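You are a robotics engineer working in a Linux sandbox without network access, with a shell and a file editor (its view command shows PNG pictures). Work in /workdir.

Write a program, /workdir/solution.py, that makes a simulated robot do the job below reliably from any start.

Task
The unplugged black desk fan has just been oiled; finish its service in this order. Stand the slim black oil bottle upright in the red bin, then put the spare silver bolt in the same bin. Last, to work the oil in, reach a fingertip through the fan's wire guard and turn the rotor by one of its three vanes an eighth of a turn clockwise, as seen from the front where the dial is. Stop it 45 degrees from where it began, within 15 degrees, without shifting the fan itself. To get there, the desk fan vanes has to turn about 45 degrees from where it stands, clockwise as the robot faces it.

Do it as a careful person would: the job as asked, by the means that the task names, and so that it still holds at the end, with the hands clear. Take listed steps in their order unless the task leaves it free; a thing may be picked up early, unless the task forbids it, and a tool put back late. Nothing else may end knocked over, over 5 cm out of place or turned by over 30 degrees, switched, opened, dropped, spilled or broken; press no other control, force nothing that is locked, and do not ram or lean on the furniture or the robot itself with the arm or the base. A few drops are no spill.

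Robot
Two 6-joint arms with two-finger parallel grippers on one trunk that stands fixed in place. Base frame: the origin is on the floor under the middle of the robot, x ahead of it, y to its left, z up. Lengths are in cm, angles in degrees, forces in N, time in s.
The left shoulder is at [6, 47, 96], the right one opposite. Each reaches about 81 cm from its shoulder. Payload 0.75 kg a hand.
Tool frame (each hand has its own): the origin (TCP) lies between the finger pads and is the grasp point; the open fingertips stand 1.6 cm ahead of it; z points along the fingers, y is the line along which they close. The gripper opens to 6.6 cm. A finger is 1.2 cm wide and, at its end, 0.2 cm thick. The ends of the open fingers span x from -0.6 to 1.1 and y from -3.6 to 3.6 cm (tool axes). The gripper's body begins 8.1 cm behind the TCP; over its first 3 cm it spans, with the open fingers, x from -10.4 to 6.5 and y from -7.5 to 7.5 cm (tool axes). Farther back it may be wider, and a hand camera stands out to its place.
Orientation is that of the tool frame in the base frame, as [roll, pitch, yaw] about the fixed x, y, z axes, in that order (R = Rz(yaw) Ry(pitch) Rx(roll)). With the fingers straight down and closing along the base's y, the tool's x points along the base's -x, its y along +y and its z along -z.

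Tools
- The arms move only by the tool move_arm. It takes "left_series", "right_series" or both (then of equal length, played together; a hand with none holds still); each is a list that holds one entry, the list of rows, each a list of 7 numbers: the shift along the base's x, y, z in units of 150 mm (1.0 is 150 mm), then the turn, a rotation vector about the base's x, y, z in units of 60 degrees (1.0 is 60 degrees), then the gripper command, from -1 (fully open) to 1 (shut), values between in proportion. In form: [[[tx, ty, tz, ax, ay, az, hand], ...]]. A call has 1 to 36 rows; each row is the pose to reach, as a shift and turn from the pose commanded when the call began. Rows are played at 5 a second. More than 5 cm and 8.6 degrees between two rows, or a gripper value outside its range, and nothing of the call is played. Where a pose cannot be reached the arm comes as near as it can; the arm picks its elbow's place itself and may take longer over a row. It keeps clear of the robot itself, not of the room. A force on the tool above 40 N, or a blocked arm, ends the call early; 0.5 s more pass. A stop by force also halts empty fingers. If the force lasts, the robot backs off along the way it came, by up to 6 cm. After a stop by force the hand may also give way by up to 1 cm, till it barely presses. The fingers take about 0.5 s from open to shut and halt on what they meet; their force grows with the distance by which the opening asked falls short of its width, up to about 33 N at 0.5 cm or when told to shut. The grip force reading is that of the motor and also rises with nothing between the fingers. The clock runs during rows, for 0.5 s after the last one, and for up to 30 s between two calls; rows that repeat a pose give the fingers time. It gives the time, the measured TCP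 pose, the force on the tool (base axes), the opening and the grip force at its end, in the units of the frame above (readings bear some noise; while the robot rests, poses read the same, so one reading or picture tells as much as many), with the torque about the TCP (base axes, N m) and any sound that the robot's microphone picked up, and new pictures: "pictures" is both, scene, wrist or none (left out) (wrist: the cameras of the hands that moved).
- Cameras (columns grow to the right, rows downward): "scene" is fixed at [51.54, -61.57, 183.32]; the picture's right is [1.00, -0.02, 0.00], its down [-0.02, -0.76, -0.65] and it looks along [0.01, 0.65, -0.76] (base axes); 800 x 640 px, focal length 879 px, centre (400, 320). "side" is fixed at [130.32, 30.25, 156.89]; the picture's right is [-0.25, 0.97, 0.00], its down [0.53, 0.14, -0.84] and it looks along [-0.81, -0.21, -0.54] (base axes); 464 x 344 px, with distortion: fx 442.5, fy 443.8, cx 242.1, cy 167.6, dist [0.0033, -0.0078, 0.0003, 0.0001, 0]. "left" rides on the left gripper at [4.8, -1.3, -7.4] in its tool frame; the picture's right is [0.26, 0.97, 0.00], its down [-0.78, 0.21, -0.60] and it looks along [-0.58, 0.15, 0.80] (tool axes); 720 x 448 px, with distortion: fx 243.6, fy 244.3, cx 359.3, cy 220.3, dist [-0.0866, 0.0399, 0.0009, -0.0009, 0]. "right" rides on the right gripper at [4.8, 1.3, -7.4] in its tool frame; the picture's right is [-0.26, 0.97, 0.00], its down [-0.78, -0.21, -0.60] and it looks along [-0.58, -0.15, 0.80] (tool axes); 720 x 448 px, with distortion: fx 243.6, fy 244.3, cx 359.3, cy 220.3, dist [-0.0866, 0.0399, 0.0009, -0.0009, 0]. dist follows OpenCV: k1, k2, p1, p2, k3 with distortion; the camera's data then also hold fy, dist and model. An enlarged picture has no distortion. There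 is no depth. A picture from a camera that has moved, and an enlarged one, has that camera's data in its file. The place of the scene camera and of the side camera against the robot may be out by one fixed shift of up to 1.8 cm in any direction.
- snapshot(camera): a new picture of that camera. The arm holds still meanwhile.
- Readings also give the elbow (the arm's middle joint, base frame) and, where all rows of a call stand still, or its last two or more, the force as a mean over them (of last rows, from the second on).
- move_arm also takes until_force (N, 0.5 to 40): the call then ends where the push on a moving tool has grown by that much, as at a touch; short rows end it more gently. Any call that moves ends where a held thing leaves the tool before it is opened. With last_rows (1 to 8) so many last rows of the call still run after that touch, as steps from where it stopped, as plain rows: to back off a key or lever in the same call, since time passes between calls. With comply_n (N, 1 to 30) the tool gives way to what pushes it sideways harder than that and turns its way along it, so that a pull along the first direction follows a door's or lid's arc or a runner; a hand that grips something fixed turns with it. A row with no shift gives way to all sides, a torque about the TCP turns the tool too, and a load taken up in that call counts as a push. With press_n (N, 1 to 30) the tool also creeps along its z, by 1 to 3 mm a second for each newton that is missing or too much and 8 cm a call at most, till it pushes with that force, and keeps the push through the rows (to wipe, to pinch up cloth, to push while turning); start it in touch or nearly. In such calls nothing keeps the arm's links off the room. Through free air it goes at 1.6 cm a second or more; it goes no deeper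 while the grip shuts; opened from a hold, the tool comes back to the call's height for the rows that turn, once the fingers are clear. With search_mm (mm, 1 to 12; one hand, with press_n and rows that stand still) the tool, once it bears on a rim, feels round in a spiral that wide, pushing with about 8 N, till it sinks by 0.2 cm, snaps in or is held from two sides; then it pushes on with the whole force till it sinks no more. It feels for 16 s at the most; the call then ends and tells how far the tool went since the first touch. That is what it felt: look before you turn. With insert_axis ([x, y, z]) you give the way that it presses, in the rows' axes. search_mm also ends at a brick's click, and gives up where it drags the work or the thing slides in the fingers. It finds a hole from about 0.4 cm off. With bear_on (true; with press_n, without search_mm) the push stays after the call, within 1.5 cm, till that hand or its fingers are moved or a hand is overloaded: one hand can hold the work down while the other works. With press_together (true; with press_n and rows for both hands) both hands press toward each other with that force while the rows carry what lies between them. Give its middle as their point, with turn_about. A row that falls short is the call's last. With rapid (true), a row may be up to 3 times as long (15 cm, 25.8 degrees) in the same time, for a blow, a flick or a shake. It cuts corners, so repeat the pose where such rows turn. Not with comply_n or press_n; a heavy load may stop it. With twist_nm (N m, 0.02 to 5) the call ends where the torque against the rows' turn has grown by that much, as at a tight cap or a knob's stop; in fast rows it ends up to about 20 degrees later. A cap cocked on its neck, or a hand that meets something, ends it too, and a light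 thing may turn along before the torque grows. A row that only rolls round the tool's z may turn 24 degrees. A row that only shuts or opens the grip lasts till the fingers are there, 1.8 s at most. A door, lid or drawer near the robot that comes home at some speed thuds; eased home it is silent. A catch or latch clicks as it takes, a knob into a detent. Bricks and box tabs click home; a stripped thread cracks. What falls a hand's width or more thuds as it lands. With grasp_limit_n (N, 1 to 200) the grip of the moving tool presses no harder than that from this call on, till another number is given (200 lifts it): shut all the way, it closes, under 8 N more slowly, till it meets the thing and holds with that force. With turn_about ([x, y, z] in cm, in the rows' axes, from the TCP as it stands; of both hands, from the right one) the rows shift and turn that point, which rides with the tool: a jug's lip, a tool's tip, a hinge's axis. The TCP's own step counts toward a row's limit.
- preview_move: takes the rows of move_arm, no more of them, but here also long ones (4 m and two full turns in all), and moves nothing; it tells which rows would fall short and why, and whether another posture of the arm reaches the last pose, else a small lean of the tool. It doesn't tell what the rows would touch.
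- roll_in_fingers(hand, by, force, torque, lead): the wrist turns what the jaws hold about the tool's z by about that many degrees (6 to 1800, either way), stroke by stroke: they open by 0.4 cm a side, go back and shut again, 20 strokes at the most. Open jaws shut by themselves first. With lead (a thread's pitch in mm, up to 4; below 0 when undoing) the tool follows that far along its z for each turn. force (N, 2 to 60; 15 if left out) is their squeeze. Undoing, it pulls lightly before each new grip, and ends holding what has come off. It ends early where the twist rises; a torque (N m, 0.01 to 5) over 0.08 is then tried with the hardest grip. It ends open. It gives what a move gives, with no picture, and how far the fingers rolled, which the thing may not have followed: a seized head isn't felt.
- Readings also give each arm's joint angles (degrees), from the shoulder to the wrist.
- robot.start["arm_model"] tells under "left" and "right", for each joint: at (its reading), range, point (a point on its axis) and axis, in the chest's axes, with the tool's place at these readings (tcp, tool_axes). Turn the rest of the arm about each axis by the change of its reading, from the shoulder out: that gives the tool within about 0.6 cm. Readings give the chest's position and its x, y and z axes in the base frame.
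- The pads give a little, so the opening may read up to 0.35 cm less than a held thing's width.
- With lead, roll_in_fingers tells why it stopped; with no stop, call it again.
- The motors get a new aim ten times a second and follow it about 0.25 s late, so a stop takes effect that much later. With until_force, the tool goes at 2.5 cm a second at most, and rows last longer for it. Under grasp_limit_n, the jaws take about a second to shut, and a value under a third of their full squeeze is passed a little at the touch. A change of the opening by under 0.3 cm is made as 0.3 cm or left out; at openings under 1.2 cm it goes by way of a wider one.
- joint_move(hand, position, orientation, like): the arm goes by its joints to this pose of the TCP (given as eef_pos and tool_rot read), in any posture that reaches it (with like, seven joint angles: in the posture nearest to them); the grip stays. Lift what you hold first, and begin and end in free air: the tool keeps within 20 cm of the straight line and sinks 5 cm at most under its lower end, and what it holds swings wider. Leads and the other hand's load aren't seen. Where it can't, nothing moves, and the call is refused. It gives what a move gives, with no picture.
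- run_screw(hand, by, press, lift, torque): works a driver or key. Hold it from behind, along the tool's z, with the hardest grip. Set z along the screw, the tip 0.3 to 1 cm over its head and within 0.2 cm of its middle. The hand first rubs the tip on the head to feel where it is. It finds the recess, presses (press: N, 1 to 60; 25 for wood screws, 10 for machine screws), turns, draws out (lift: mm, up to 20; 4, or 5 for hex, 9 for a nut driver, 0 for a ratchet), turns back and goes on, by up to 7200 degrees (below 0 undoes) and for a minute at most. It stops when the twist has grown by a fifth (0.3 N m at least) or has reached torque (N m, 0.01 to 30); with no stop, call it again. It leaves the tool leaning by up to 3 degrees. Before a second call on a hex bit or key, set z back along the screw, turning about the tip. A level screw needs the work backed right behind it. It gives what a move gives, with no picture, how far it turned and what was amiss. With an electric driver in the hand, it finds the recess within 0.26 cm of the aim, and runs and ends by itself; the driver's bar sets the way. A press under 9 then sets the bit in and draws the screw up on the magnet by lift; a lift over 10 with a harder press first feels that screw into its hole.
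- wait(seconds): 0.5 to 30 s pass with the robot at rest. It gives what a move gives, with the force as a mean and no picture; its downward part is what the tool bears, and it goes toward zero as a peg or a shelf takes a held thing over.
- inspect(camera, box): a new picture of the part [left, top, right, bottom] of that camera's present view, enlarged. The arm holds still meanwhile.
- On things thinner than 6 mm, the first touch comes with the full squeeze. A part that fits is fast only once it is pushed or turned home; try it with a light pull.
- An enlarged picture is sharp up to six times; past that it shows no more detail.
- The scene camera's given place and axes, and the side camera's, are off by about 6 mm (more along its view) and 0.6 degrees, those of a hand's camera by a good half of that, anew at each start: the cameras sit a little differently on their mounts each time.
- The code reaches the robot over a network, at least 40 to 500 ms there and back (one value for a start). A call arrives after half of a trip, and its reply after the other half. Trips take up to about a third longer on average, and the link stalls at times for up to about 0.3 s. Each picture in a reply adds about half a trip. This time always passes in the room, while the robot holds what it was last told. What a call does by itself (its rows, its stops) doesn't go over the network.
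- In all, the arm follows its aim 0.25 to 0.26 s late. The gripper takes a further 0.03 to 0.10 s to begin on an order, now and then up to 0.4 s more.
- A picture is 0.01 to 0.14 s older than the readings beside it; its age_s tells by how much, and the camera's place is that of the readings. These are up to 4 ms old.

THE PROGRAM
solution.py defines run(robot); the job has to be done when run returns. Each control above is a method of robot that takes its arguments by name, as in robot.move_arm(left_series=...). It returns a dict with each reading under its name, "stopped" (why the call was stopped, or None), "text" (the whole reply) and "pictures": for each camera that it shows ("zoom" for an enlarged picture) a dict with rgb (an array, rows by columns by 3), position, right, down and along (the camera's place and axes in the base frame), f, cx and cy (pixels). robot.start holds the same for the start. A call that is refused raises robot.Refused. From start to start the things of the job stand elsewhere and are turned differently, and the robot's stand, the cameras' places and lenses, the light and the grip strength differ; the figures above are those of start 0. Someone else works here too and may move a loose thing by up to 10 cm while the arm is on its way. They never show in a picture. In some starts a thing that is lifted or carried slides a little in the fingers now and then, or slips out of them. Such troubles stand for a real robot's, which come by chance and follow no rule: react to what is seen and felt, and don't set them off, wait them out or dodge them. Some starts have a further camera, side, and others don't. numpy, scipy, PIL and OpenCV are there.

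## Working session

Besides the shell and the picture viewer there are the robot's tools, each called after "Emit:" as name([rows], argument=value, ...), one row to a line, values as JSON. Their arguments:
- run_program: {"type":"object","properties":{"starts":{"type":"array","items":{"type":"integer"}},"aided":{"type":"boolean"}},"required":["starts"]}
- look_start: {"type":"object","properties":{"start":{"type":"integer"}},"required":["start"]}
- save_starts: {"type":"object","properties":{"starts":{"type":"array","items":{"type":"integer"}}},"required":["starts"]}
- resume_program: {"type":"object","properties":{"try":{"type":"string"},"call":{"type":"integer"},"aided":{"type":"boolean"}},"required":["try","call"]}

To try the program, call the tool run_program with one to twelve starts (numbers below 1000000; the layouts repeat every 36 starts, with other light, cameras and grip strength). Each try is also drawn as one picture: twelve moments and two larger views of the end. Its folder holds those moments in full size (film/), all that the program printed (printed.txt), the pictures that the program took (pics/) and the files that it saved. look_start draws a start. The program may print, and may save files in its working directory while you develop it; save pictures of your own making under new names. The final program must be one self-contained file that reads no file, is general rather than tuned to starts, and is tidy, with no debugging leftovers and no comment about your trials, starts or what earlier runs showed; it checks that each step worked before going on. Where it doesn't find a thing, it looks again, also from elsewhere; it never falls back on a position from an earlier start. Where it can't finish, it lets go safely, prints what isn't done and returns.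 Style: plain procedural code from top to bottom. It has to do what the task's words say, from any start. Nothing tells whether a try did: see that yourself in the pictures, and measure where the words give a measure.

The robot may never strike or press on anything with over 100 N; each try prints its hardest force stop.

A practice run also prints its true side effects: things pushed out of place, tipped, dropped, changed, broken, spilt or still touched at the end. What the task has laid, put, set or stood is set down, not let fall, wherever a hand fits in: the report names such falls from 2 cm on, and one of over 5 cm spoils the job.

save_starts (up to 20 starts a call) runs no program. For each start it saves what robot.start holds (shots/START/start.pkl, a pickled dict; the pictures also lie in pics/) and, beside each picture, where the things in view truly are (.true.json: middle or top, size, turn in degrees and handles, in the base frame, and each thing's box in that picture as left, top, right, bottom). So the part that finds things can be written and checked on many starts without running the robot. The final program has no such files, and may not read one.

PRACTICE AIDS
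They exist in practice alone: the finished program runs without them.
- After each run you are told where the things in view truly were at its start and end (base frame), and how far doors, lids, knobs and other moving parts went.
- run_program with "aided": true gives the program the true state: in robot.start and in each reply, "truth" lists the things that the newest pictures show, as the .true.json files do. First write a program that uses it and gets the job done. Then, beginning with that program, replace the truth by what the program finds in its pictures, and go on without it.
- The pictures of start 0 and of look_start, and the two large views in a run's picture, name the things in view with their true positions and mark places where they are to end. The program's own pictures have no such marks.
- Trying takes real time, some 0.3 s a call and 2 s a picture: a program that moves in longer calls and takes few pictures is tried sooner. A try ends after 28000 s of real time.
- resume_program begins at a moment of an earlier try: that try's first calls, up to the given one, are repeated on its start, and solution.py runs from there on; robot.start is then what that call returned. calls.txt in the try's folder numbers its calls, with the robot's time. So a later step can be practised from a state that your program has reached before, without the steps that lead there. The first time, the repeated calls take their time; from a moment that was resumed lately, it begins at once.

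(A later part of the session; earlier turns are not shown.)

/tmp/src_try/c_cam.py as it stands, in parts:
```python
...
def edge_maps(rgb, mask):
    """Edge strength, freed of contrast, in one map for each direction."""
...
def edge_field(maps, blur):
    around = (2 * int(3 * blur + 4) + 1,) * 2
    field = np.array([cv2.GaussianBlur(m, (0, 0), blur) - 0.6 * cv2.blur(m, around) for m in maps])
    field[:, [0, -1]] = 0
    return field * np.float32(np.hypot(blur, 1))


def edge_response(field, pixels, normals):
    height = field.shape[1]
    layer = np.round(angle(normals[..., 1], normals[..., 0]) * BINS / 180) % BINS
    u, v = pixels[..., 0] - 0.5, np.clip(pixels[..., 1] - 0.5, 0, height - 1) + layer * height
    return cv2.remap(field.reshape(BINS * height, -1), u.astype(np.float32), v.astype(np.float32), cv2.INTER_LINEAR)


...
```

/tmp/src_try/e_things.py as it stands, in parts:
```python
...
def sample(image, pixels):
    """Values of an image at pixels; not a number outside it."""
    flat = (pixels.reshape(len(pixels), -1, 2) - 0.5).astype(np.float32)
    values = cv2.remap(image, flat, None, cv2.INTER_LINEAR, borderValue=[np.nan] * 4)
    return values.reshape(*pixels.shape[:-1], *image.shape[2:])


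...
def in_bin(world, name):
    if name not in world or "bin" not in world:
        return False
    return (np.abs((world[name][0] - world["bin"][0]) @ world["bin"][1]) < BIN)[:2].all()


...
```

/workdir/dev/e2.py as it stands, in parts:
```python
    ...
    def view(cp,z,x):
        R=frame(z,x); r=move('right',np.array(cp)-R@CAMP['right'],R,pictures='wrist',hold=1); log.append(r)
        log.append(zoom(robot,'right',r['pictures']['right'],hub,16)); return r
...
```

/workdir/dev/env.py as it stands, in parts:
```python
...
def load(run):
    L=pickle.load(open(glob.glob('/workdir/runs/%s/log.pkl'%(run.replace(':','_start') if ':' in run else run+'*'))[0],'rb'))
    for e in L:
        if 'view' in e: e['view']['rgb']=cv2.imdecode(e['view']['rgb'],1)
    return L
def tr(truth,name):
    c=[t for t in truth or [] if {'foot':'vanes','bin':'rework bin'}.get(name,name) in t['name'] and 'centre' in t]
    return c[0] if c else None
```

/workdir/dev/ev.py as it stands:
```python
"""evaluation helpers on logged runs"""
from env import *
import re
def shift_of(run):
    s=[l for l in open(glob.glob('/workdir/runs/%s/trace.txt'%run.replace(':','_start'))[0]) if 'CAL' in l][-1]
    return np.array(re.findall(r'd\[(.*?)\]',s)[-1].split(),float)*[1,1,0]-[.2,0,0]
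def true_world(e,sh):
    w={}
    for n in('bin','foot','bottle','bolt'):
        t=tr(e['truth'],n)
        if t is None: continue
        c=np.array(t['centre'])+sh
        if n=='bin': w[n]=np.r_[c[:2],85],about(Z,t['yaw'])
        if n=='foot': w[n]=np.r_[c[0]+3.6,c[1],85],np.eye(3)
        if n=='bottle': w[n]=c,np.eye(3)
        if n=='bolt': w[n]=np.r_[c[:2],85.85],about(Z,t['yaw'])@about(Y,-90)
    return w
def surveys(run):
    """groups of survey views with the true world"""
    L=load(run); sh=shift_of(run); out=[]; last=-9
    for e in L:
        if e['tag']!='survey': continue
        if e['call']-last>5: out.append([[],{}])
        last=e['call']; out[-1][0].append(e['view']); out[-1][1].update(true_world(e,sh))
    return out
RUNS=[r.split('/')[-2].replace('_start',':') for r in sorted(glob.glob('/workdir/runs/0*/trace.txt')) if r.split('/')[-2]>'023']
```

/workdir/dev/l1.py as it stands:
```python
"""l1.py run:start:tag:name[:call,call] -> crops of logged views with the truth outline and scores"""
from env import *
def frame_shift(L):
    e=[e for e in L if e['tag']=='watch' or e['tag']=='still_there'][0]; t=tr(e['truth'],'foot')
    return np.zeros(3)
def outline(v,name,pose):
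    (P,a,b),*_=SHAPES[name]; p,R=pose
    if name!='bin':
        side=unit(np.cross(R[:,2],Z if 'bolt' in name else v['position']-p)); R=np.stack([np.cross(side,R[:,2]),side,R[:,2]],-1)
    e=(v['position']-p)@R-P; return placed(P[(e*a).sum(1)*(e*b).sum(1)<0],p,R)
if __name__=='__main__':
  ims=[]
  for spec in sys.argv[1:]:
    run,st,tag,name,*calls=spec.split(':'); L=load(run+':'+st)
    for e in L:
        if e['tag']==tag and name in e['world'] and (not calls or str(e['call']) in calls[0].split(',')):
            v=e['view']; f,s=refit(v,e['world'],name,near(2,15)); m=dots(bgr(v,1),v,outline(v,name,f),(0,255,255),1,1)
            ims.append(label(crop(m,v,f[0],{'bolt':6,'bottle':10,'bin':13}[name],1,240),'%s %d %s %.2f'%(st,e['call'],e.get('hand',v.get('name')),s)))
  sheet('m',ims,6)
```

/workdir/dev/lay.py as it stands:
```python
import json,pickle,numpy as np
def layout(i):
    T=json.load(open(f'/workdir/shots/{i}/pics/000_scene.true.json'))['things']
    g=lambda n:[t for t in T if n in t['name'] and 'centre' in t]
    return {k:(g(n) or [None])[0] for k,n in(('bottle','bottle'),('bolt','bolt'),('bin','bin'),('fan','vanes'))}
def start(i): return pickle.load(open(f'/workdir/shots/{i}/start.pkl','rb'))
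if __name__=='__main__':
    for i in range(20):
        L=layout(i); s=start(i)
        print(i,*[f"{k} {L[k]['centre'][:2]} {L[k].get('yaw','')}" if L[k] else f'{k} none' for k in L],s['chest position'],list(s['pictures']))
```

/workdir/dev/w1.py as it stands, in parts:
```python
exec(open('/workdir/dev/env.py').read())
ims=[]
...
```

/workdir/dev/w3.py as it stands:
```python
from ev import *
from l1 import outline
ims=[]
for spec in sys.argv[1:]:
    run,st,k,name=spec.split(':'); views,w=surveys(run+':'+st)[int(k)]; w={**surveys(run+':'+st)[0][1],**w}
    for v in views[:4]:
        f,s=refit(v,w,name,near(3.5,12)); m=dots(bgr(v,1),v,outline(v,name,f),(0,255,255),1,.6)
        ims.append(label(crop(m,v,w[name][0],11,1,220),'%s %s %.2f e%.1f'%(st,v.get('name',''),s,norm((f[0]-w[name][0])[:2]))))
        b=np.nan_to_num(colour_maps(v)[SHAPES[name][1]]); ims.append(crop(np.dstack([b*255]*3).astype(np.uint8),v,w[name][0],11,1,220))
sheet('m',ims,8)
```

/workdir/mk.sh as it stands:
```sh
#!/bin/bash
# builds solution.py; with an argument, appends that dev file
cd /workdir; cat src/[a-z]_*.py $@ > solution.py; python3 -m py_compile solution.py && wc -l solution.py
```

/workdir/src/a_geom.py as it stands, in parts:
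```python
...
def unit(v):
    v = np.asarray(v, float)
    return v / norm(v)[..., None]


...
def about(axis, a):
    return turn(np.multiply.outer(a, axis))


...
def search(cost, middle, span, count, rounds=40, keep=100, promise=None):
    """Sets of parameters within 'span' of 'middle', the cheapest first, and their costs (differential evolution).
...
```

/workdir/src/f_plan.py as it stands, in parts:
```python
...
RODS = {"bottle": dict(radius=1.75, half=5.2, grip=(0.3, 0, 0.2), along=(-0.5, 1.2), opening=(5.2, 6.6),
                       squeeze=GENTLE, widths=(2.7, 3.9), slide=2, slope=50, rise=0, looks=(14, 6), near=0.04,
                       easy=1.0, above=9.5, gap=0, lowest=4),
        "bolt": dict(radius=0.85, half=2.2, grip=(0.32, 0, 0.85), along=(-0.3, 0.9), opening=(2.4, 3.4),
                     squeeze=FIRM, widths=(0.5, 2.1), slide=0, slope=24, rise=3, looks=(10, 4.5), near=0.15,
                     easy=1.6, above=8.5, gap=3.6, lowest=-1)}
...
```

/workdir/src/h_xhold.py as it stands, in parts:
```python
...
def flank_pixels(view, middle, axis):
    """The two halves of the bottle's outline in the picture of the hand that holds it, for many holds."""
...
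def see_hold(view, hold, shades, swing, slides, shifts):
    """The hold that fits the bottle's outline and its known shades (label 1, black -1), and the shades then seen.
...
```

View /workdir/v/w1.png

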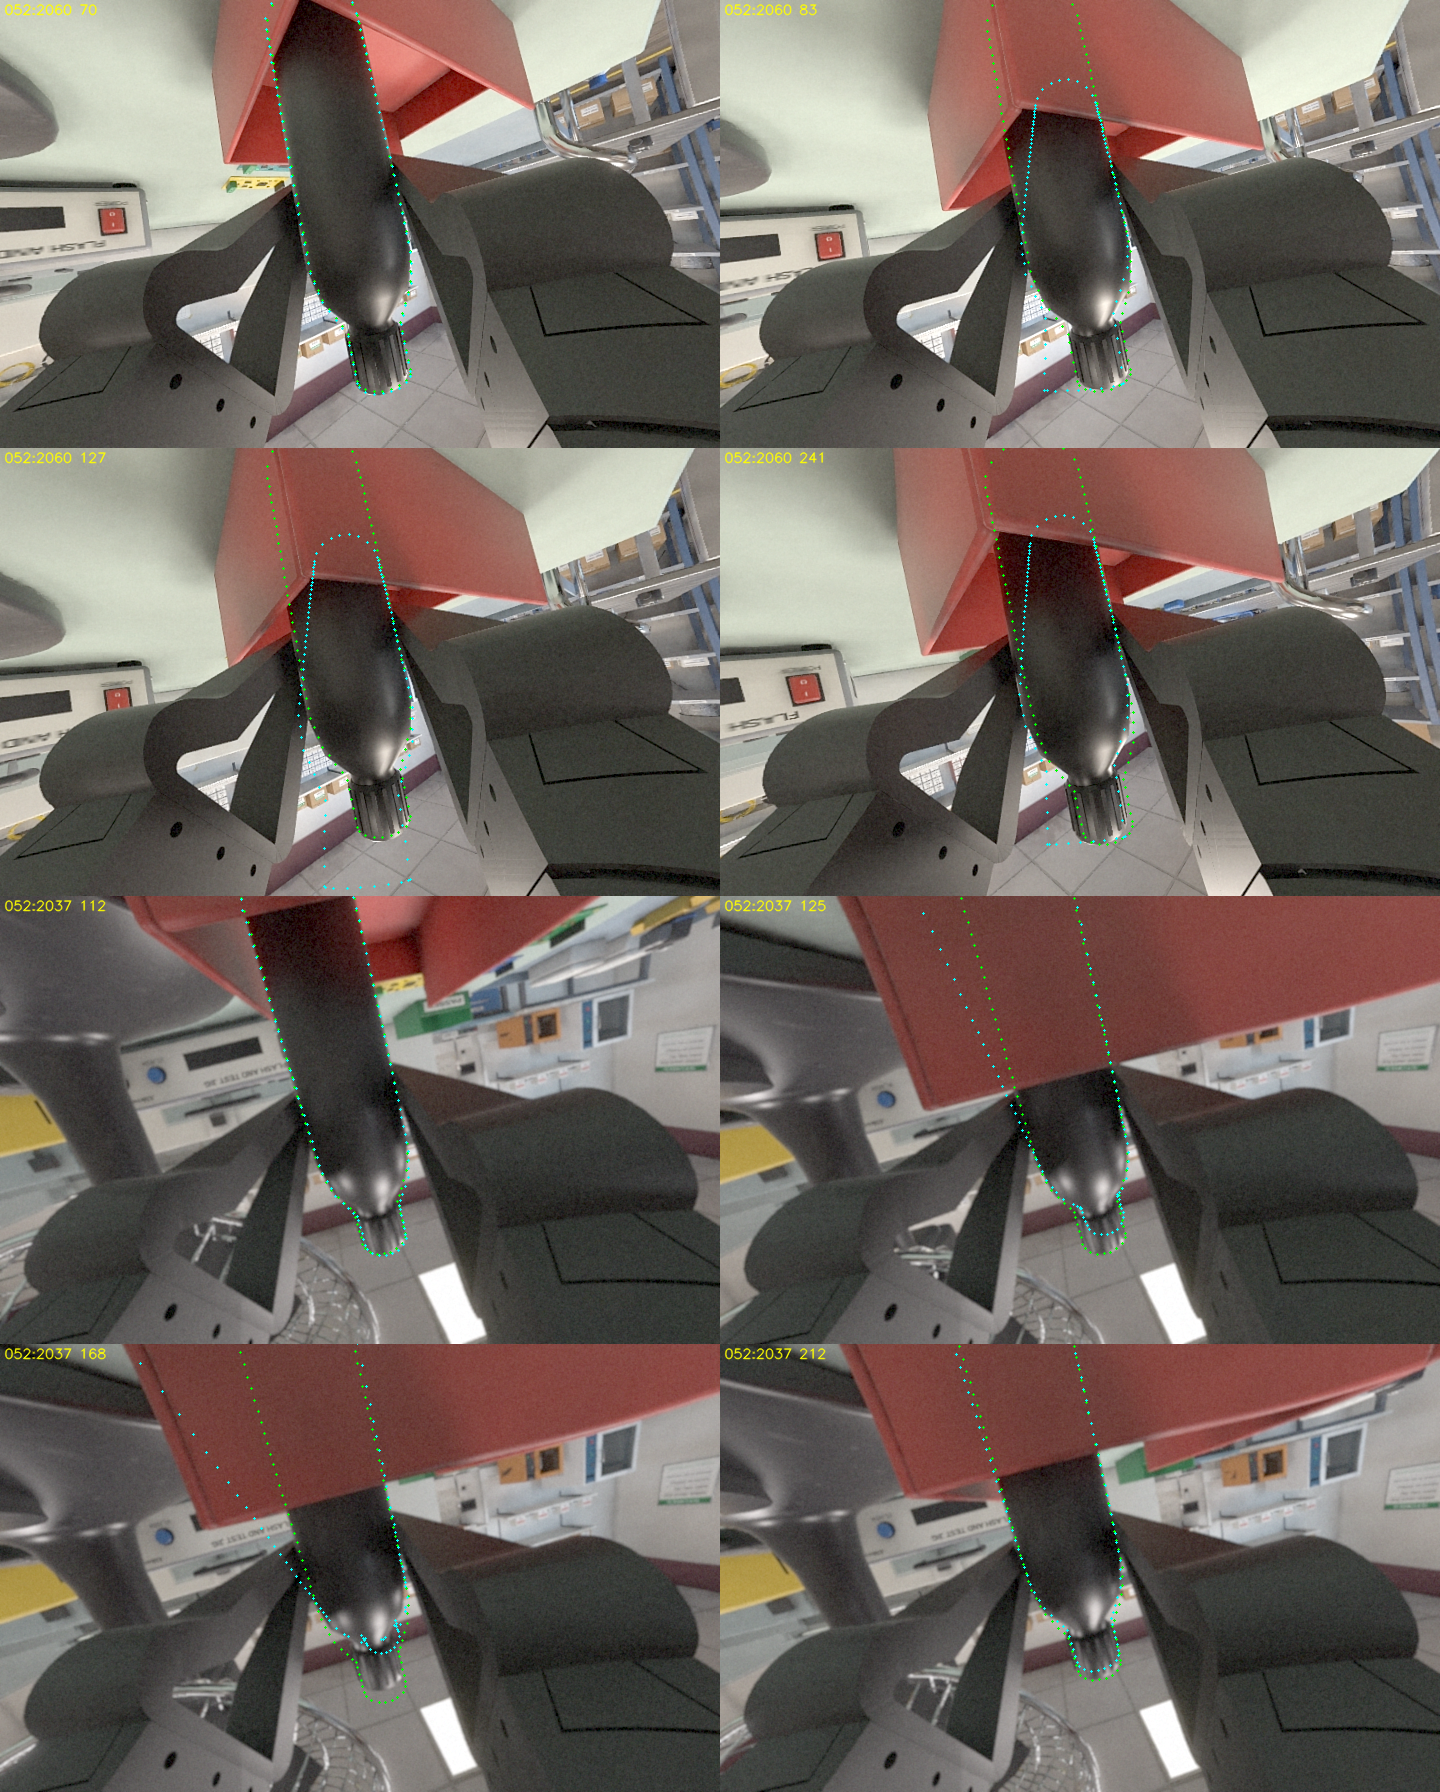

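```bash
cd /workdir; cat dev/t48.py; grep -n "colours\|def redness\|def tint\|red" src/e_things.py src/g_look.py | head -30; ls runs | grep -E "^0(3[4-9]|4)" | tr '\n' ' '
```

```text
import h10, env
from env import *
G=h10.G; al=h10.al
P=list(h10.PAIRS)
for f in sorted(glob.glob('/workdir/runs/039_*/log.pkl')+glob.glob('/workdir/runs/040_*/log.pkl')):
    n=f.split('/')[-2]
    for e in pickle.load(open(f,'rb')):
        if e['tag']!='hold': continue
        e['view']['rgb']=cv2.imdecode(e['view']['rgb'],1); e['s']=int(n[9:])
        if e['first']: P.append((e,[]))
        else: P[-1][1].append(e)
refs=[see_hold.__globals__.update(STRAY=0,LABEL=0) or see_hold(r['view'],r['hold'],0,2,(-.1,.1),(-1.2,1)) for r,_ in P]
for w in eval(sys.argv[1]):
    see_hold.__globals__.update(LABEL=w[0],STRAY=w[1]); out=[]; T_=[]; Z_=[]
    for (ref,E),(h,pat) in zip(P,refs):
        for e in E[:4]:
            g,_=see_hold(e['view'],h,pat,35,np.maximum(np.array((-4,4) if e['w']>2.7 else (3,6.8))-al(h),(-.5,.5)),(-.75,.75))
            p,R=e['arms'][e['hand']]['pose']; T=tr(e['truth'],'bottle')
            if T is None: continue
            dt=np.degrees(np.arccos((R@g[1])[2].clip(-1,1)))-T['tilt']; dz=(p+R@g[0])[2]-T['centre'][2]; T_.append(dt); Z_.append(dz)
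            if abs(dt)>4.5 or abs(dz)>1: out.append('%d/%d:%.0f,%.1f'%(e['s'],e['call'],dt,dz))
    print(w,'n',len(T_),'med %.2f %.2f rms %.2f'%(np.median(np.abs(T_)),np.median(np.abs(Z_)),np.sqrt(np.mean(np.square(T_)))),*out,flush=True)
src/e_things.py:58:    "bin": (bin_outline(), "red", "red", (0.2, 0.6, 1.6)),
src/e_things.py:70:    """How black, red and silver each pixel is, judged against the colour of the table."""
src/e_things.py:71:    if "colours" not in view:
src/e_things.py:79:        red = np.clip(((r - g) / (r + g + 0.1) - 0.08) / 0.35, 0, 1)
src/e_things.py:80:        black = np.clip((1 - np.sqrt(np.maximum(r, g))) / 0.6, 0, 1) * (1 - 0.7 * red * red)
src/e_things.py:82:        silver *= np.clip(3 * g - 1, 0, 1) * np.clip(2 - 2.5 * red, 0, 1)
src/e_things.py:83:        view["colours"] = dict(red=red, black=black, silver=silver, light=np.clip(2 * g - 0.6, 0, 1),
src/e_things.py:84:                               foreign=np.maximum(np.maximum(silver, red), 2 * black - 0.8))
src/e_things.py:85:    return view["colours"]
src/e_things.py:90:    (points, first, second), *colours, depths = SHAPES[name]
src/e_things.py:99:                       for colour, probes in zip(colours, (points - steps, points + steps)))
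src/e_things.py:129:def covered(view, points):
src/e_things.py:139:        hidden = covered(view, placed(BOTTLE_HULL, *world["bottle"]))
src/e_things.py:141:        mouth, whole = (covered(view, placed(corners, *world["bin"])) for corners in (BIN_MOUTH, BIN_HULL))
src/e_things.py:143:    return {**view, "colours": {k: np.where(hidden, np.float32("nan"), v) for k, v in colour_maps(view).items()}}
034_start35 035_start35 036_start13 036_start14 036_start26 036_start32 036_start34 036_start35 036_start71 036_start8 037_start1 037_start14 037_start16 037_start35 037_start6 037_start8 038_start1 038_start16 038_start4 038_start7 039_start2015 039_start2037 039_start2060 039_start2083 039_start2106 039_start2129 039_start2152 039_start2175 040_start2037 040_start2060 040_start2201 040_start2224 040_start2247 040_start2270 040_start2293 040_start2316 040_start2339 040_start2362 041_start3024 041_start3061 041_start3099 041_start3136 041_start3174 041_start3211 041_start3249 041_start3286 041_start3323 041_start3361 041_start3398 041_start3436 042_start3323 043_start3323 044_start3323 045_start3323 046_start3323 047_start3323 048_start3323 049_start3099 
```

```bash
cd /workdir; cat src/e_things.py src/g_look.py
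```

```text
# ---------------------------------------------------------------- finding the things
# Bottle and bolt have their frames in their middles, with z toward cap and head.
# The frames of the bin and of the fan's foot lie on the table.

TABLE, TABLE_FRONT = 85.0, 48.5
BIN = np.array([5.7, 7.95, 5.9])
BIN_MOUTH = BIN * [(1, -1, 1), (1, 1, 1), (-1, 1, 1), (-1, -1, 1), (1, -1, 0.53), (-1, -1, 0.53)]
BIN_HULL = np.r_[BIN_MOUTH, BIN_MOUTH * (1, 1, 0)]
BOTTLE_PROFILE = np.array([(-6.5, 1.75), (2.5, 1.75), (3.5, 1.55), (4.8, 0.93), (6.5, 0.93)])
BOTTLE_HULL = np.concatenate([r * heading(np.arange(0, 360, 45)) + h * Z for h, r in ((-6.7, 2), (3.5, 2), (6.7, 1.1))])
LYING = about(Y, 90)


def turned_outline(profile, spacing):
    """Edges of a round thing that is seen from its x side: points, and the normals of the two faces at each."""
    parts = []
    for (h0, r0), (h1, r1) in zip(profile, profile[1:]):
        for a in (-90, 90):
            points, _ = segment(r0 * heading(a) + h0 * Z, r1 * heading(a) + h1 * Z, int((h1 - h0) / spacing + 0.5))
            parts.append((points, *(0 * points + heading(a + k) for k in (-45, 45))))
    for (h, r), end in ((profile[0], -Z), (profile[-1], Z)):
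        ring = heading(np.arange(0, 360, 360 / (2 * np.ceil(4 * r / spacing + 1))))
        parts.append((r * ring + h * Z, ring, 0 * ring + end))
    return joined(parts)


def bin_outline():
    """The same for the bin, whose last wall is lower."""
    corners = np.array([(1, -1, 0), (1, 1, 0), (-1, 1, 0), (-1, -1, 0)]) * BIN
    faces, parts = np.array([X, Y, -X, -Y]), []
    for k, height in enumerate((BIN[2], BIN[2], BIN[2], 3.15)):
        a, b = corners[k - 4], corners[k - 3]
        edges = (a, b, -Z), (a + height * Z, b + height * Z, Z), (a, a + BIN[2] * Z, faces[k - 1])
        for first, second, other in edges:
            points, _ = segment(first, second, int(norm(second - first) / 1.4))
            parts.append((points, 0 * points + faces[k], 0 * points + other))
    return joined(parts)


def bolt_outline():
    """The same for the parts of the bolt that shine: the ridge of the shank and the top of the head. Here x is up."""
    edges = [((0.3, 0.36, -2.8), (0.3, 0.36, 2.1), 7, Y), ((0.3, 0, -2.9), (0.3, 0.2, -2.9), 2, -Z),
             ((0.85, 0.5, 2.35), (0.85, 0.5, 2.8), 2, Y), ((0.85, 0, 2.9), (0.85, 0.4, 2.9), 2, Z)]
    parts = []
    for first, second, count, normal in edges:
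        points, _ = segment(first, second, count)
        for mirror in (1, 1 - 2 * Y):
            parts.append((points * mirror, *(0 * points + normal * mirror + k * X for k in (-99, 99))))
    return joined(parts)


# For each thing: its outline, the colour inside, the colour that must not be outside, and how far off to probe.
SHAPES = {
    "bottle": (turned_outline(BOTTLE_PROFILE, 0.7), "black", "black", (0.12, 0.35, 0.9)),
    "bolt": (bolt_outline(), "silver", "foreign", (0.15, 0.36)),
    "bolt in shade": (bolt_outline(), "silver", "silver", (0.15, 0.36)),
    "bolt in bin": (bolt_outline(), "light", "light", (0.15, 0.36)),
    "bin": (bin_outline(), "red", "red", (0.2, 0.6, 1.6)),
    "foot": (turned_outline([(0, 10.2), (0.8, 10.2)], 2.5), "black", "black", (0.2, 0.7, 2.0))}


def sample(image, pixels):
    """Values of an image at pixels; not a number outside it."""
    flat = (pixels.reshape(len(pixels), -1, 2) - 0.5).astype(np.float32)
    values = cv2.remap(image, flat, None, cv2.INTER_LINEAR, borderValue=[np.nan] * 4)
    return values.reshape(*pixels.shape[:-1], *image.shape[2:])


def colour_maps(view):
    """How black, red and silver each pixel is, judged against the colour of the table."""
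    if "colours" not in view:
        image = cv2.GaussianBlur(view["rgb"].astype(np.float32), (0, 0), 0.7)
        image[view.get("free", 1) == 0] = np.nan
        grid = np.mgrid[TABLE_FRONT:75:0.5, -45:35:0.5, TABLE:TABLE + 1].reshape(3, 1, -1).transpose(1, 2, 0)
        top = sample(image, project(view, grid))[0]
        top = top[top[:, 0] < 1.3 * top[:, 1]]
        bright = top[np.argsort(top[:, 1])][len(top) * 6 // 10:len(top) * 9 // 10]
        r, g, b = np.moveaxis(image / (np.median(bright, 0) if len(bright) else 150), -1, 0).astype(np.float32)
        red = np.clip(((r - g) / (r + g + 0.1) - 0.08) / 0.35, 0, 1)
        black = np.clip((1 - np.sqrt(np.maximum(r, g))) / 0.6, 0, 1) * (1 - 0.7 * red * red)
        silver = np.clip(((r + b) / 2 - g - np.abs(r - b) / 6) / 0.1, 0, 1)
        silver *= np.clip(3 * g - 1, 0, 1) * np.clip(2 - 2.5 * red, 0, 1)
        view["colours"] = dict(red=red, black=black, silver=silver, light=np.clip(2 * g - 0.6, 0, 1),
                               foreign=np.maximum(np.maximum(silver, red), 2 * black - 0.8))
    return view["colours"]


def outline_score(view, name, p, R):
    """For many poses, by how much the thing's colour is stronger inside its outline than outside, less a threshold."""
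    (points, first, second), *colours, depths = SHAPES[name]
    if name != "bin":
        side = unit(np.cross(R[..., 2], Z if "bolt" in name else view["position"] - p) + 1e-9)
        R = np.stack([np.cross(side, R[..., 2]), side, R[..., 2]], -1)
    eye = np.einsum("nk,nkj->nj", view["position"] - p, R)
    rim = (eye @ first.T - (points * first).sum(1)) * (eye @ second.T - (points * second).sum(1)) < 0
    share = rim / rim.sum(1, keepdims=True).clip(1)
    steps = np.multiply.outer(depths, unit(first + second))
    inside, outside = (sample(colour_maps(view)[colour], project(view, placed(probes.reshape(-1, 3), p, R)))
                       for colour, probes in zip(colours, (points - steps, points + steps)))
    contrast = (inside - outside).reshape(len(p), len(depths), -1)
    seen = (np.isfinite(contrast).mean(1) * share).sum(1)
    return (np.nan_to_num(contrast - 0.2).mean(1) * share).sum(1) - np.maximum(0.4 - seen, 0)


def fit_thing(view, name, pose, span, count):
    """The best pose within 'span' (x and y, z, turn about z, tilt) of a guess, and its score."""
    def poses(x):
        return pose[0] + x[:, :3], turn(x[:, [4, 5, 5]] * [1, 1, 0]) @ about(Z, x[:, 3]) @ pose[1]

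    def cost(x):
        return (x / span) ** 2 @ [0.005, 0.005, 0.015, 0.005, 0.015, 0.015] - outline_score(view, name, *poses(x))

    def colour(x, points):
        return np.nan_to_num(sample(colour_maps(view)[SHAPES[name][1]], project(view, placed(points, *poses(x)))))

    def shine(x):
        return colour(x, np.outer([-2, 0, 2], Z) - 0.3 * X).sum(1)

    def slimness(x):
        core = np.outer([-5.5, -3, 0, 2, 4.5], Z)
        return (colour(x, core) - np.maximum(colour(x, core + 3 * Y), colour(x, core - 3 * Y))).sum(1)

    span = np.r_[np.broadcast_to(span[0], 2), span[1:], span[-1]]
    promise = shine if "bolt" in name else slimness if name == "bottle" and span[3] > 90 else None
    x, costs = search(cost, np.zeros(6), span, count, promise=promise)
    return tuple(v[0] for v in poses(x[:1])), -costs[0]


def covered(view, points):
    """The pixels inside the outline round some points."""
    hull = np.zeros(view["rgb"].shape[:2], np.uint8)
    return cv2.fillConvexPoly(hull, cv2.convexHull(project(view, points).astype(np.int32)), 1) > 0


def unhidden(view, world, name):
    """A view less what the bottle and the bin's walls may hide of a thing."""
    hidden = False
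    if name != "bottle" and "bottle" in world:
        hidden = covered(view, placed(BOTTLE_HULL, *world["bottle"]))
    if name in RODS and "bin" in world:
        mouth, whole = (covered(view, placed(corners, *world["bin"])) for corners in (BIN_MOUTH, BIN_HULL))
        hidden = hidden | (~mouth & (whole | (name == "bolt")) if in_bin(world, name) else whole & (name == "bolt"))
    return {**view, "colours": {k: np.where(hidden, np.float32("nan"), v) for k, v in colour_maps(view).items()}}


def levelled(name, pose):
    """The pose as it would be at rest on a level table, and how high its origin then lies."""
    R = pose[1]
    if name in RODS and R[2, 2] < 0.7:
        return (pose[0], about(Z, angle(R[1, 2], R[0, 2])) @ LYING), RODS[name]["radius"]
    return (pose[0], about(Z, angle(R[1, 0], R[0, 0]))), STANDING if name == "bottle" else 0


def in_bin(world, name):
    if name not in world or "bin" not in world:
        return False
    return (np.abs((world[name][0] - world["bin"][0]) @ world["bin"][1]) < BIN)[:2].all()


def refit(view, world, name, span, count=800, shaded=False):
    """Fit a thing again near where it is thought to be, which may be in the hand's shade."""
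    shape = name
    if name == "bolt" and (shaded or in_bin(world, name)):
        shape = "bolt in bin" if in_bin(world, name) else "bolt in shade"
    return fit_thing(unhidden(view, world, name), shape, levelled(name, world[name])[0], span, count)


# ---------------------------------------------------------------- looking and travelling

SEEN = {"bin": 0.3, "foot": 0.09, "bottle": 0.25, "bolt": 0.25}  # The least score at which a thing counts as seen.

# Places from which a hand camera surveys the table: position, heading, tilt and spin. The first is the arm's rest.
LOOKOUTS = {"left": [(38, 19, 115, -35, 26, 0), (52, 17, 111, -35, 42, 160), (45, 3, 112, -48, 20, 0)],
            "right": [(38, -19, 113, 15, 34, 0), (47, -20, 109, 30, 45, -160), (42, -34, 112, 25, 15, 0)]}


def travel(robot, arm, world, goal, load=None):
    """Go round the things to a posture. With a load it goes in legs, and ends if the load gives way in the fingers."""
    for _ in range(3):
        for leg in np.array_split(plan_way(arm, world, goal, load), 3 if load else 1):
            ran = play(robot, arm, leg)
            if load and has_slid(robot, arm, load):
                return False
            if not ran:
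                break
        if ran:
            return True
    return False


def stand_off(robot, arm, world, place):
    """Take the open hand to a lookout."""
    goal = inverse(arm, np.array(place[:3], float), about(Z, place[3]) @ about(Y, 180 - place[4]) @ about(Z, place[5]))
    if np.abs(goal - arm["q"]).max() > 4:
        travel(robot, arm, world, goal)
    if arm["opening"] < OPEN:
        play(robot, arm, [arm["q"]], opening=OPEN, hold=2)


def fixed_views(robot, shifts):
    """New pictures of the fixed cameras, each with the shift that brings it into line with the arms."""
    return [{**carried(robot.snapshot(camera=camera)["pictures"][camera], shift, np.eye(3)), "name": camera}
            for camera, shift in shifts.items()]


def near(reach, yaw):
    """The span in which to search for a thing that rests on the table."""
    return reach, 0.3, yaw, 0.3


def on_table(name, pose):
    (p, R), height = levelled(name, pose)
    return np.r_[p[:2], TABLE + height], np.eye(3) if name == "foot" else R


def agreed_fit(views, world, name):
    """Fit a thing in each view. The pose on which the fits agree, and their joint score.
    The fixed cameras are brought into line by the bin, so its place is taken from the first view that shows it well."""
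    fits = [(pose, score) for pose, score in (refit(view, world, name, near(3.5, 12)) for view in views) if score > 0]
    if not fits:
        return None, 0
    places, scores = np.array([pose[0] for pose, _ in fits]), np.array([score for _, score in fits])
    groups = scores * (norm(places - places[:, None]) < (5 if name == "bin" else 1.8))
    weights = groups[np.argmax(groups.sum(1))]
    p, R = fits[np.argmax(weights > weights.sum() / (len(views) + 2))][0]
    return (p if name == "bin" else np.average(places, 0, weights), R), weights.sum()


def likelihood(world, name, pose, last):
    """Things mostly stay where they last were, and seldom leave the bin."""
    if last is None:
        return 1
    if norm(pose[0] - last[0]) < 2:
        return 1.4
    return 0.6 if in_bin({**world, name: last}, name) and not in_bin({**world, name: pose}, name) else 1


def find(views, world, name, last=None):
    """Look for a thing all over the table; the pose that the views together support best, or None."""
    guesses = {"bin": [(0, np.eye(3), 180, 6000)],
               "foot": [(0, np.eye(3), 1, 3000)],
               "bolt": [(0.85, LYING, 180, 20000)],
               "bottle": [(STANDING, np.eye(3), 1, 6000), (1.75, LYING, 180, 8000)]}[name]
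    candidates = []
    for view in views:
        for height, R, yaw, count in guesses:
            guess = np.array([62, -5, TABLE + height]), R
            candidates.append(fit_thing(unhidden(view, world, name), name, guess, near((16, 38), yaw), count))
        if last is not None:
            candidates.append(refit(view, {**world, name: on_table(name, last)}, name, near(4, 20)))
        if name == "bolt" and "bin" in world:
            inside = {**world, name: (world["bin"][0] + 1.1 * Z, LYING)}
            candidates.append(refit(view, inside, name, near(7, 180), 4000))
    best, most, tried = None, SEEN[name], []
    for pose, score in sorted(candidates, key=lambda candidate: -candidate[1]):
        if score < 0.03 or any(norm(pose[0] - p) < 3 for p in tried):
            continue
        tried.append(pose[0])
        for flip in (0, 180) if name in RODS and pose[1][2, 2] < 0.7 else (0,):
            fit, support = agreed_fit(views, {**world, name: (pose[0], about(Z, flip) @ pose[1])}, name)
            if support and support * likelihood(world, name, fit, last) > most:
                best, most = fit, support * likelihood(world, name, fit, last)
    return best and on_table(name, best)


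def misalignment(view, world):
    """The shift of a fixed camera that lays the bin and the fan's foot on their outlines, if it shows them."""
    def cost(x):
        scores = [outline_score(view, name, world[name][0] - x, np.tile(world[name][1], (len(x), 1, 1)))
                  for name in ("bin", "foot") if name in world]
        return 0.001 * (x ** 2).sum(1) - np.sum(np.maximum(scores, -0.05), 0)

    x, costs = search(cost, np.zeros(3), (7, 7, 0), 800, 15)
    return x[0] * (costs[0] < -0.06)


def locate(views, world, shifts):
    """The things that the views show. Once the bin is found, the fixed cameras are brought into line."""
    found = {}
    for name in ("bin", "foot", "bottle", "bolt"):
        pose = find(views, found, name, world.get(name))
        if pose is not None:
            found[name] = pose
        for k, view in enumerate(views):
            if pose is not None and name == "bin" and "name" in view:
                shift = misalignment(view, {**world, **found})
                views[k], shifts[view["name"]] = carried(view, shift, np.eye(3)), shifts[view["name"]] + shift
    return found


def survey(robot, arms, shifts, world, in_doubt=False):
    """Find the things anew with all cameras. While one is missing, or if in doubt, look from other places as well.
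    A bolt that was laid in the bin and shows nowhere else lies hidden behind the wall or the bottle."""
    views = []
    for k in range(3):
        for hand, arm in arms.items():
            stand_off(robot, arm, world, LOOKOUTS[hand][k])
        views = [look(robot, arm) for arm in arms.values()] + (views or fixed_views(robot, shifts))
        found = locate(views, world, shifts)
        world.update(found)
        if len(found) == 4 and not in_doubt:
            break
    for hand, arm in arms.items():
        stand_off(robot, arm, world, LOOKOUTS[hand][0])
    for name in set(world) - set(found) - ({"bolt"} if in_bin(world, "bolt") else set()):
        del world[name]
```

```bash
cd /workdir; cat > dev/w2.py <<'EOF'
exec(open('/workdir/dev/env.py').read())
def al(h): return (RODS['bottle']['grip'] - h[0]) @ h[1]
def variant(view, hold, shades, swing, slides, shifts, RED=0, TOP=30, PRIOR=0.7, NORM=0):
    maps = edge_maps(view["rgb"], view["free"])
    field = edge_field(maps, 3) + edge_field(maps, 1.5)
    image = cv2.GaussianBlur(view["rgb"].astype(np.float32), (0, 0), 2)
    grey = cv2.GaussianBlur(view["rgb"].max(2).astype(np.float32), (0, 0), 2)
    light = np.clip(8 * grey / np.float32(np.percentile(grey, 85)) - 3.5, -1, 1) * view["free"]
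    red = image[..., 0] > 1.5 * image[..., 1] + 8
    if RED: light = light * ~red
    low, high = np.transpose([(-swing, swing), slides, shifts, (-0.2, 0.2), (-0.03, 0.03)])
    grip, label, black = np.array(RODS["bottle"]["grip"]), np.maximum(shades, 0), np.maximum(-shades, 0)
    def holds(x):
        R = about(Y, x[:, 0])
        axis = R @ hold[1]
        middle = grip + R @ (hold[0] - grip) - x[:, [1]] * axis + x[:, [2]] * np.cross(Y, axis)
        return middle + x[:, [3]] * Y, axis + x[:, [4]] * Y
    def lightness(pixels):
        left, right = pixels[:, :, 4:TOP, None]
        return np.nan_to_num(sample(light, left + (right - left) * np.c_[np.linspace(0.05, 0.95, 10)]))
    def cost(x):
        pixels = flank_pixels(view, *holds(x))
        normals = unit(np.gradient(pixels, axis=2) + 1e-9)[..., ::-1] * [-1, 1]
        a, b = (edge_response(field, *flank) for flank in zip(pixels, normals))
        seen = lightness(pixels)
        match = 2.2 * (label * seen).sum((1, 2)) / (10 + label.sum()) - 8 * (black * seen.clip(0)).mean((1, 2))
        return PRIOR * ((x / (high - low)) ** 2).sum(1) - (a + b + np.minimum(a, b)).mean(1) - match
    best = search(cost, (low + high) / 2, (high - low) / 2, 3000, 50)[0][:1]
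    return tuple(v[0] for v in holds(best * [1, 1, 1, 0, 0])), lightness(flank_pixels(view, *holds(best)))
P=[]
for f in sorted(sum((glob.glob('/workdir/runs/%s_*/log.pkl'%r) for r in sys.argv[1].split(',')),[])):
    n=f.split('/')[-2]
    for e in pickle.load(open(f,'rb')):
        if e['tag']!='hold': continue
        e['view']['rgb']=cv2.imdecode(e['view']['rgb'],1); e['s']=int(n[9:])
        if e['first']: P.append((e,[]))
        elif P: P[-1][1].append(e)
low=len(sys.argv)>3
for w in eval(sys.argv[2]):
    out=[]; T_=[]; Z_=[]; t0=time.time()
    for ref,E in P:
        h,pat=variant(ref['view'],ref['hold'],0,2,(-.1,.1),(-1.2,1),**w)
        for e in E:
            p,R=e['arms'][e['hand']]['pose']; T=tr(e['truth'],'bottle')
            if T is None: continue
            if low and not (T['centre'][2]<96.5 and in_bin({**e['world'],'bottle':(np.array(T['centre']),)},'bottle')): continue
            g,_=variant(e['view'],h,pat,35,np.maximum(np.array((-4,4) if e['w']>2.7 else (3,6.8))-al(h),(-.5,.5)),(-.75,.75),**w)
            dt=np.degrees(np.arccos((R@g[1])[2].clip(-1,1)))-T['tilt']; dz=(p+R@g[0])[2]-T['centre'][2]; T_.append(dt); Z_.append(dz)
            if abs(dt)>4.5 or abs(dz)>1: out.append('%d/%d:%.0f,%.1f'%(e['s'],e['call'],dt,dz))
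    print(w,'n',len(T_),'med %.2f %.2f rms %.2f'%(np.median(np.abs(T_)),np.median(np.abs(Z_)),np.sqrt(np.mean(np.square(T_)))),*out,'%.0fs'%(time.time()-t0),flush=True)
EOF
(python3 dev/w2.py 052 "[{},dict(RED=1)]" low &  python3 dev/w2.py 052 "[dict(RED=1,TOP=44),dict(RED=1,TOP=44,PRIOR=1.5)]" low; wait)
```

```text
{'RED': 1, 'TOP': 44} n 26 med 0.96 0.12 rms 1.38 16s
{} n 26 med 1.94 0.24 rms 18.29 2037/125:19,0.4 2037/168:29,1.0 2037/212:33,2.1 2060/83:34,-0.2 2060/127:35,0.4 2060/198:34,0.4 2060/241:37,-0.2 2060/287:38,0.1 16s
{'RED': 1} n 26 med 0.87 0.14 rms 1.72 35/80:5,0.4 15s
{'RED': 1, 'TOP': 44, 'PRIOR': 1.5} n 26 med 1.06 0.13 rms 1.38 16s
```

```bash
cd /workdir; ls runs/0{36,37,38,39,40,41}_*/log.pkl 2>/dev/null | wc -l; (python3 dev/w2.py 039,040,052 "[{},dict(RED=1)]" &  python3 dev/w2.py 039,040,052 "[dict(RED=1,TOP=44),dict(RED=1,TOP=36)]"; wait)
```

```text
36
{} n 174 med 0.94 0.19 rms 7.17 2037/125:19,0.4 2037/168:29,1.0 2037/212:33,2.1 2060/83:34,-0.2 2060/127:35,0.4 2060/198:34,0.4 2060/241:37,-0.2 2060/287:38,0.1 87s
{'RED': 1, 'TOP': 44} n 174 med 0.78 0.12 rms 1.20 96s
{'RED': 1} n 174 med 0.87 0.18 rms 1.38 35/80:5,0.4 80s
{'RED': 1, 'TOP': 36} n 174 med 0.83 0.15 rms 1.30 85s
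```

```bash
cd /workdir; python3 - <<'EOF'
s=open('dev/w2.py').read()
s=s.replace("exec(open('/workdir/dev/env.py').read())","import h10, env\nfrom env import *\nfrom h10 import PAIRS")
s=s.replace("P=[]\n","P=list(PAIRS)\n")
open('dev/w3.py','w').write(s)
EOF
cd dev; (python3 w3.py 999 "[{}]" &  python3 w3.py 999 "[dict(RED=1,TOP=44)]"; wait)
```

```text
{} n 54 med 0.98 0.15 rms 2.68 35/79:9,0.3 35/38:5,0.4 35/40:-6,0.5 35/42:7,0.5 14/44:-6,0.5 26/42:-5,-0.2 28s
{'RED': 1, 'TOP': 44} n 54 med 1.05 0.21 rms 3.04 35/42:11,0.5 35/79:9,0.3 1/84:-1,1.1 35/38:5,0.4 35/40:-6,0.5 35/42:6,0.2 32/41:2,2.4 14/44:-6,0.5 26/42:-5,-0.2 30s
```

```bash
cd /workdir/dev; (python3 w3.py 999 "[dict(RED=1),dict(TOP=44)]" &  python3 w3.py 999 "[dict(RED=1,TOP=36),dict(RED=1,TOP=40)]"; wait); cat h10.py | head -30
```

```text
{'RED': 1} n 54 med 0.98 0.15 rms 2.66 35/79:9,0.3 35/38:5,0.4 35/40:-6,0.4 35/42:7,0.5 14/44:-6,0.5 26/42:-5,-0.2 26s
{'RED': 1, 'TOP': 36} n 54 med 1.28 0.27 rms 3.29 35/42:10,0.5 35/79:9,0.4 1/49:-0,1.1 1/84:-1,1.1 35/38:5,0.4 35/40:-6,0.4 35/42:7,0.5 71/38:6,0.4 71/42:5,0.4 14/44:-6,0.5 26/42:-5,-0.2 27s
{'RED': 1, 'TOP': 40} n 54 med 1.13 0.22 rms 3.35 35/42:11,0.5 35/44:8,0.5 35/48:7,0.1 35/79:9,0.3 1/49:-0,1.1 1/84:-1,1.1 35/38:5,0.3 35/40:-6,0.4 35/42:6,0.2 32/39:-1,2.4 32/41:2,2.4 32/43:-0,2.7 14/44:-6,0.5 26/42:-5,-0.2 32s
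{'TOP': 44} n 54 med 1.06 0.21 rms 3.04 35/42:11,0.5 35/79:9,0.3 1/84:-1,1.1 35/38:5,0.4 35/40:-6,0.5 35/42:6,0.2 32/41:2,2.4 14/44:-6,0.5 26/42:-5,-0.2 33s
from env import *
G=np.array(RODS['bottle']['grip'])
def ax(h): return angle(h[1][2],h[1][0])
def al(h): return (G-h[0])@h[1]
H=np.linspace(-STANDING, STANDING, 40)
def flank_pixels(view, middle, axis, ends=4):
    r = np.interp(H, *BOTTLE_PROFILE.T)
    height = ((view["position"] - middle) * axis).sum(-1, keepdims=True)
    toward = view["position"] - middle - height * axis
    front = np.arccos(np.clip((r + np.gradient(r, H) * (height - H)) / norm(toward)[:, None], -1, 1))
    h=H
    if ends:
        rim = np.linspace(0.1, 1, ends, endpoint=False)
        front = np.c_[front[:, :1] * rim, front, front[:, -1:] * rim[::-1] + np.pi * (height > STANDING) * (1 - rim[::-1])]
        r, h = np.pad(r, ends, "edge"), np.pad(H, ends, "edge")
    frame = np.stack([unit(toward), unit(np.cross(axis, toward)), axis], -1)
    flanks = [np.stack([r * np.cos(front), side * r * np.sin(front), h + 0 * height], -1) for side in (-1, 1)]
    return project(view, placed(np.array(flanks), middle, frame))
CACHE={}
def see(view, hold, pattern, swing, slides, shifts, ends, wb, wl, pen):
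    if id(view) not in CACHE:
        maps = edge_maps(view["rgb"], view["free"])
        field = edge_field(maps, 3) + edge_field(maps, 1.5)
        grey = cv2.GaussianBlur(view["rgb"].max(2).astype(np.float32), (0, 0), 2)
        CACHE.clear(); CACHE[id(view)]=field,np.clip(3.5 - 8 * grey / np.float32(np.percentile(grey, 85)), -1, 1) * view["free"]
    field,dark=CACHE[id(view)]
    low, high = np.transpose([(-swing, swing), slides, shifts, (-0.2, 0.2), (-0.03, 0.03)])
    def holds(x):
        R = about(Y, x[:, 0]); axis = R @ hold[1]
        middle = G + R @ (hold[0] - G) - x[:, [1]] * axis + x[:, [2]] * np.cross(Y, axis)
```

```bash
cd /workdir; python3 - <<'EOF'
p='src/h_xhold.py'; s=open(p).read()
old='''    grey = cv2.GaussianBlur(view["rgb"].max(2).astype(np.float32), (0, 0), 2)
    light = np.clip(8 * grey / np.float32(np.percentile(grey, 85)) - 3.5, -1, 1) * view["free"]
'''
new='''    image = cv2.GaussianBlur(view["rgb"].astype(np.float32), (0, 0), 2)
    grey, red = image.max(2), image[..., 0] > 1.5 * image[..., 1] + 8  # The bin's red wall may hide the bottle.
    light = np.clip(8 * grey / np.float32(np.percentile(grey, 85)) - 3.5, -1, 1) * view["free"] * ~red
'''
assert old in s; open(p,'w').write(s.replace(old,new))
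EOF
cat > dev/w4.py <<'EOF'
s=open('/workdir/dev/w3.py').read().replace("def al(h)","def al(h)").replace("=variant(ref['view'],ref['hold'],0,2,(-.1,.1),(-1.2,1),**w)","=see_hold(ref['view'],ref['hold'],0,2,(-.1,.1),(-1.2,1))").replace("g,_=variant(","g,_=see_hold(").replace(",(-.75,.75),**w)",",(-.75,.75))")
exec(s)
EOF
cd dev; (python3 w4.py 999 "[{}]" & python3 w4.py 039,040,052 "[{}]"; wait); cd ..; ./mk.sh; python3 dev/lint.py; rm -rf old/src_053; cp -r src old/src_053; cp solution.py old/solution_053.py
```

```text
{} n 54 med 0.83 0.15 rms 2.66 35/79:9,0.3 35/38:5,0.4 35/40:-6,0.4 35/42:7,0.5 14/44:-6,0.5 26/42:-5,-0.2 32s
{} n 228 med 0.90 0.17 rms 1.78 35/79:9,0.3 35/38:5,0.4 35/40:-6,0.4 35/42:7,0.5 14/44:-6,0.5 26/42:-5,-0.2 35/80:5,0.4 114s
1485 solution.py
undefined set()
unused ['run']
lines 1485 long []
```

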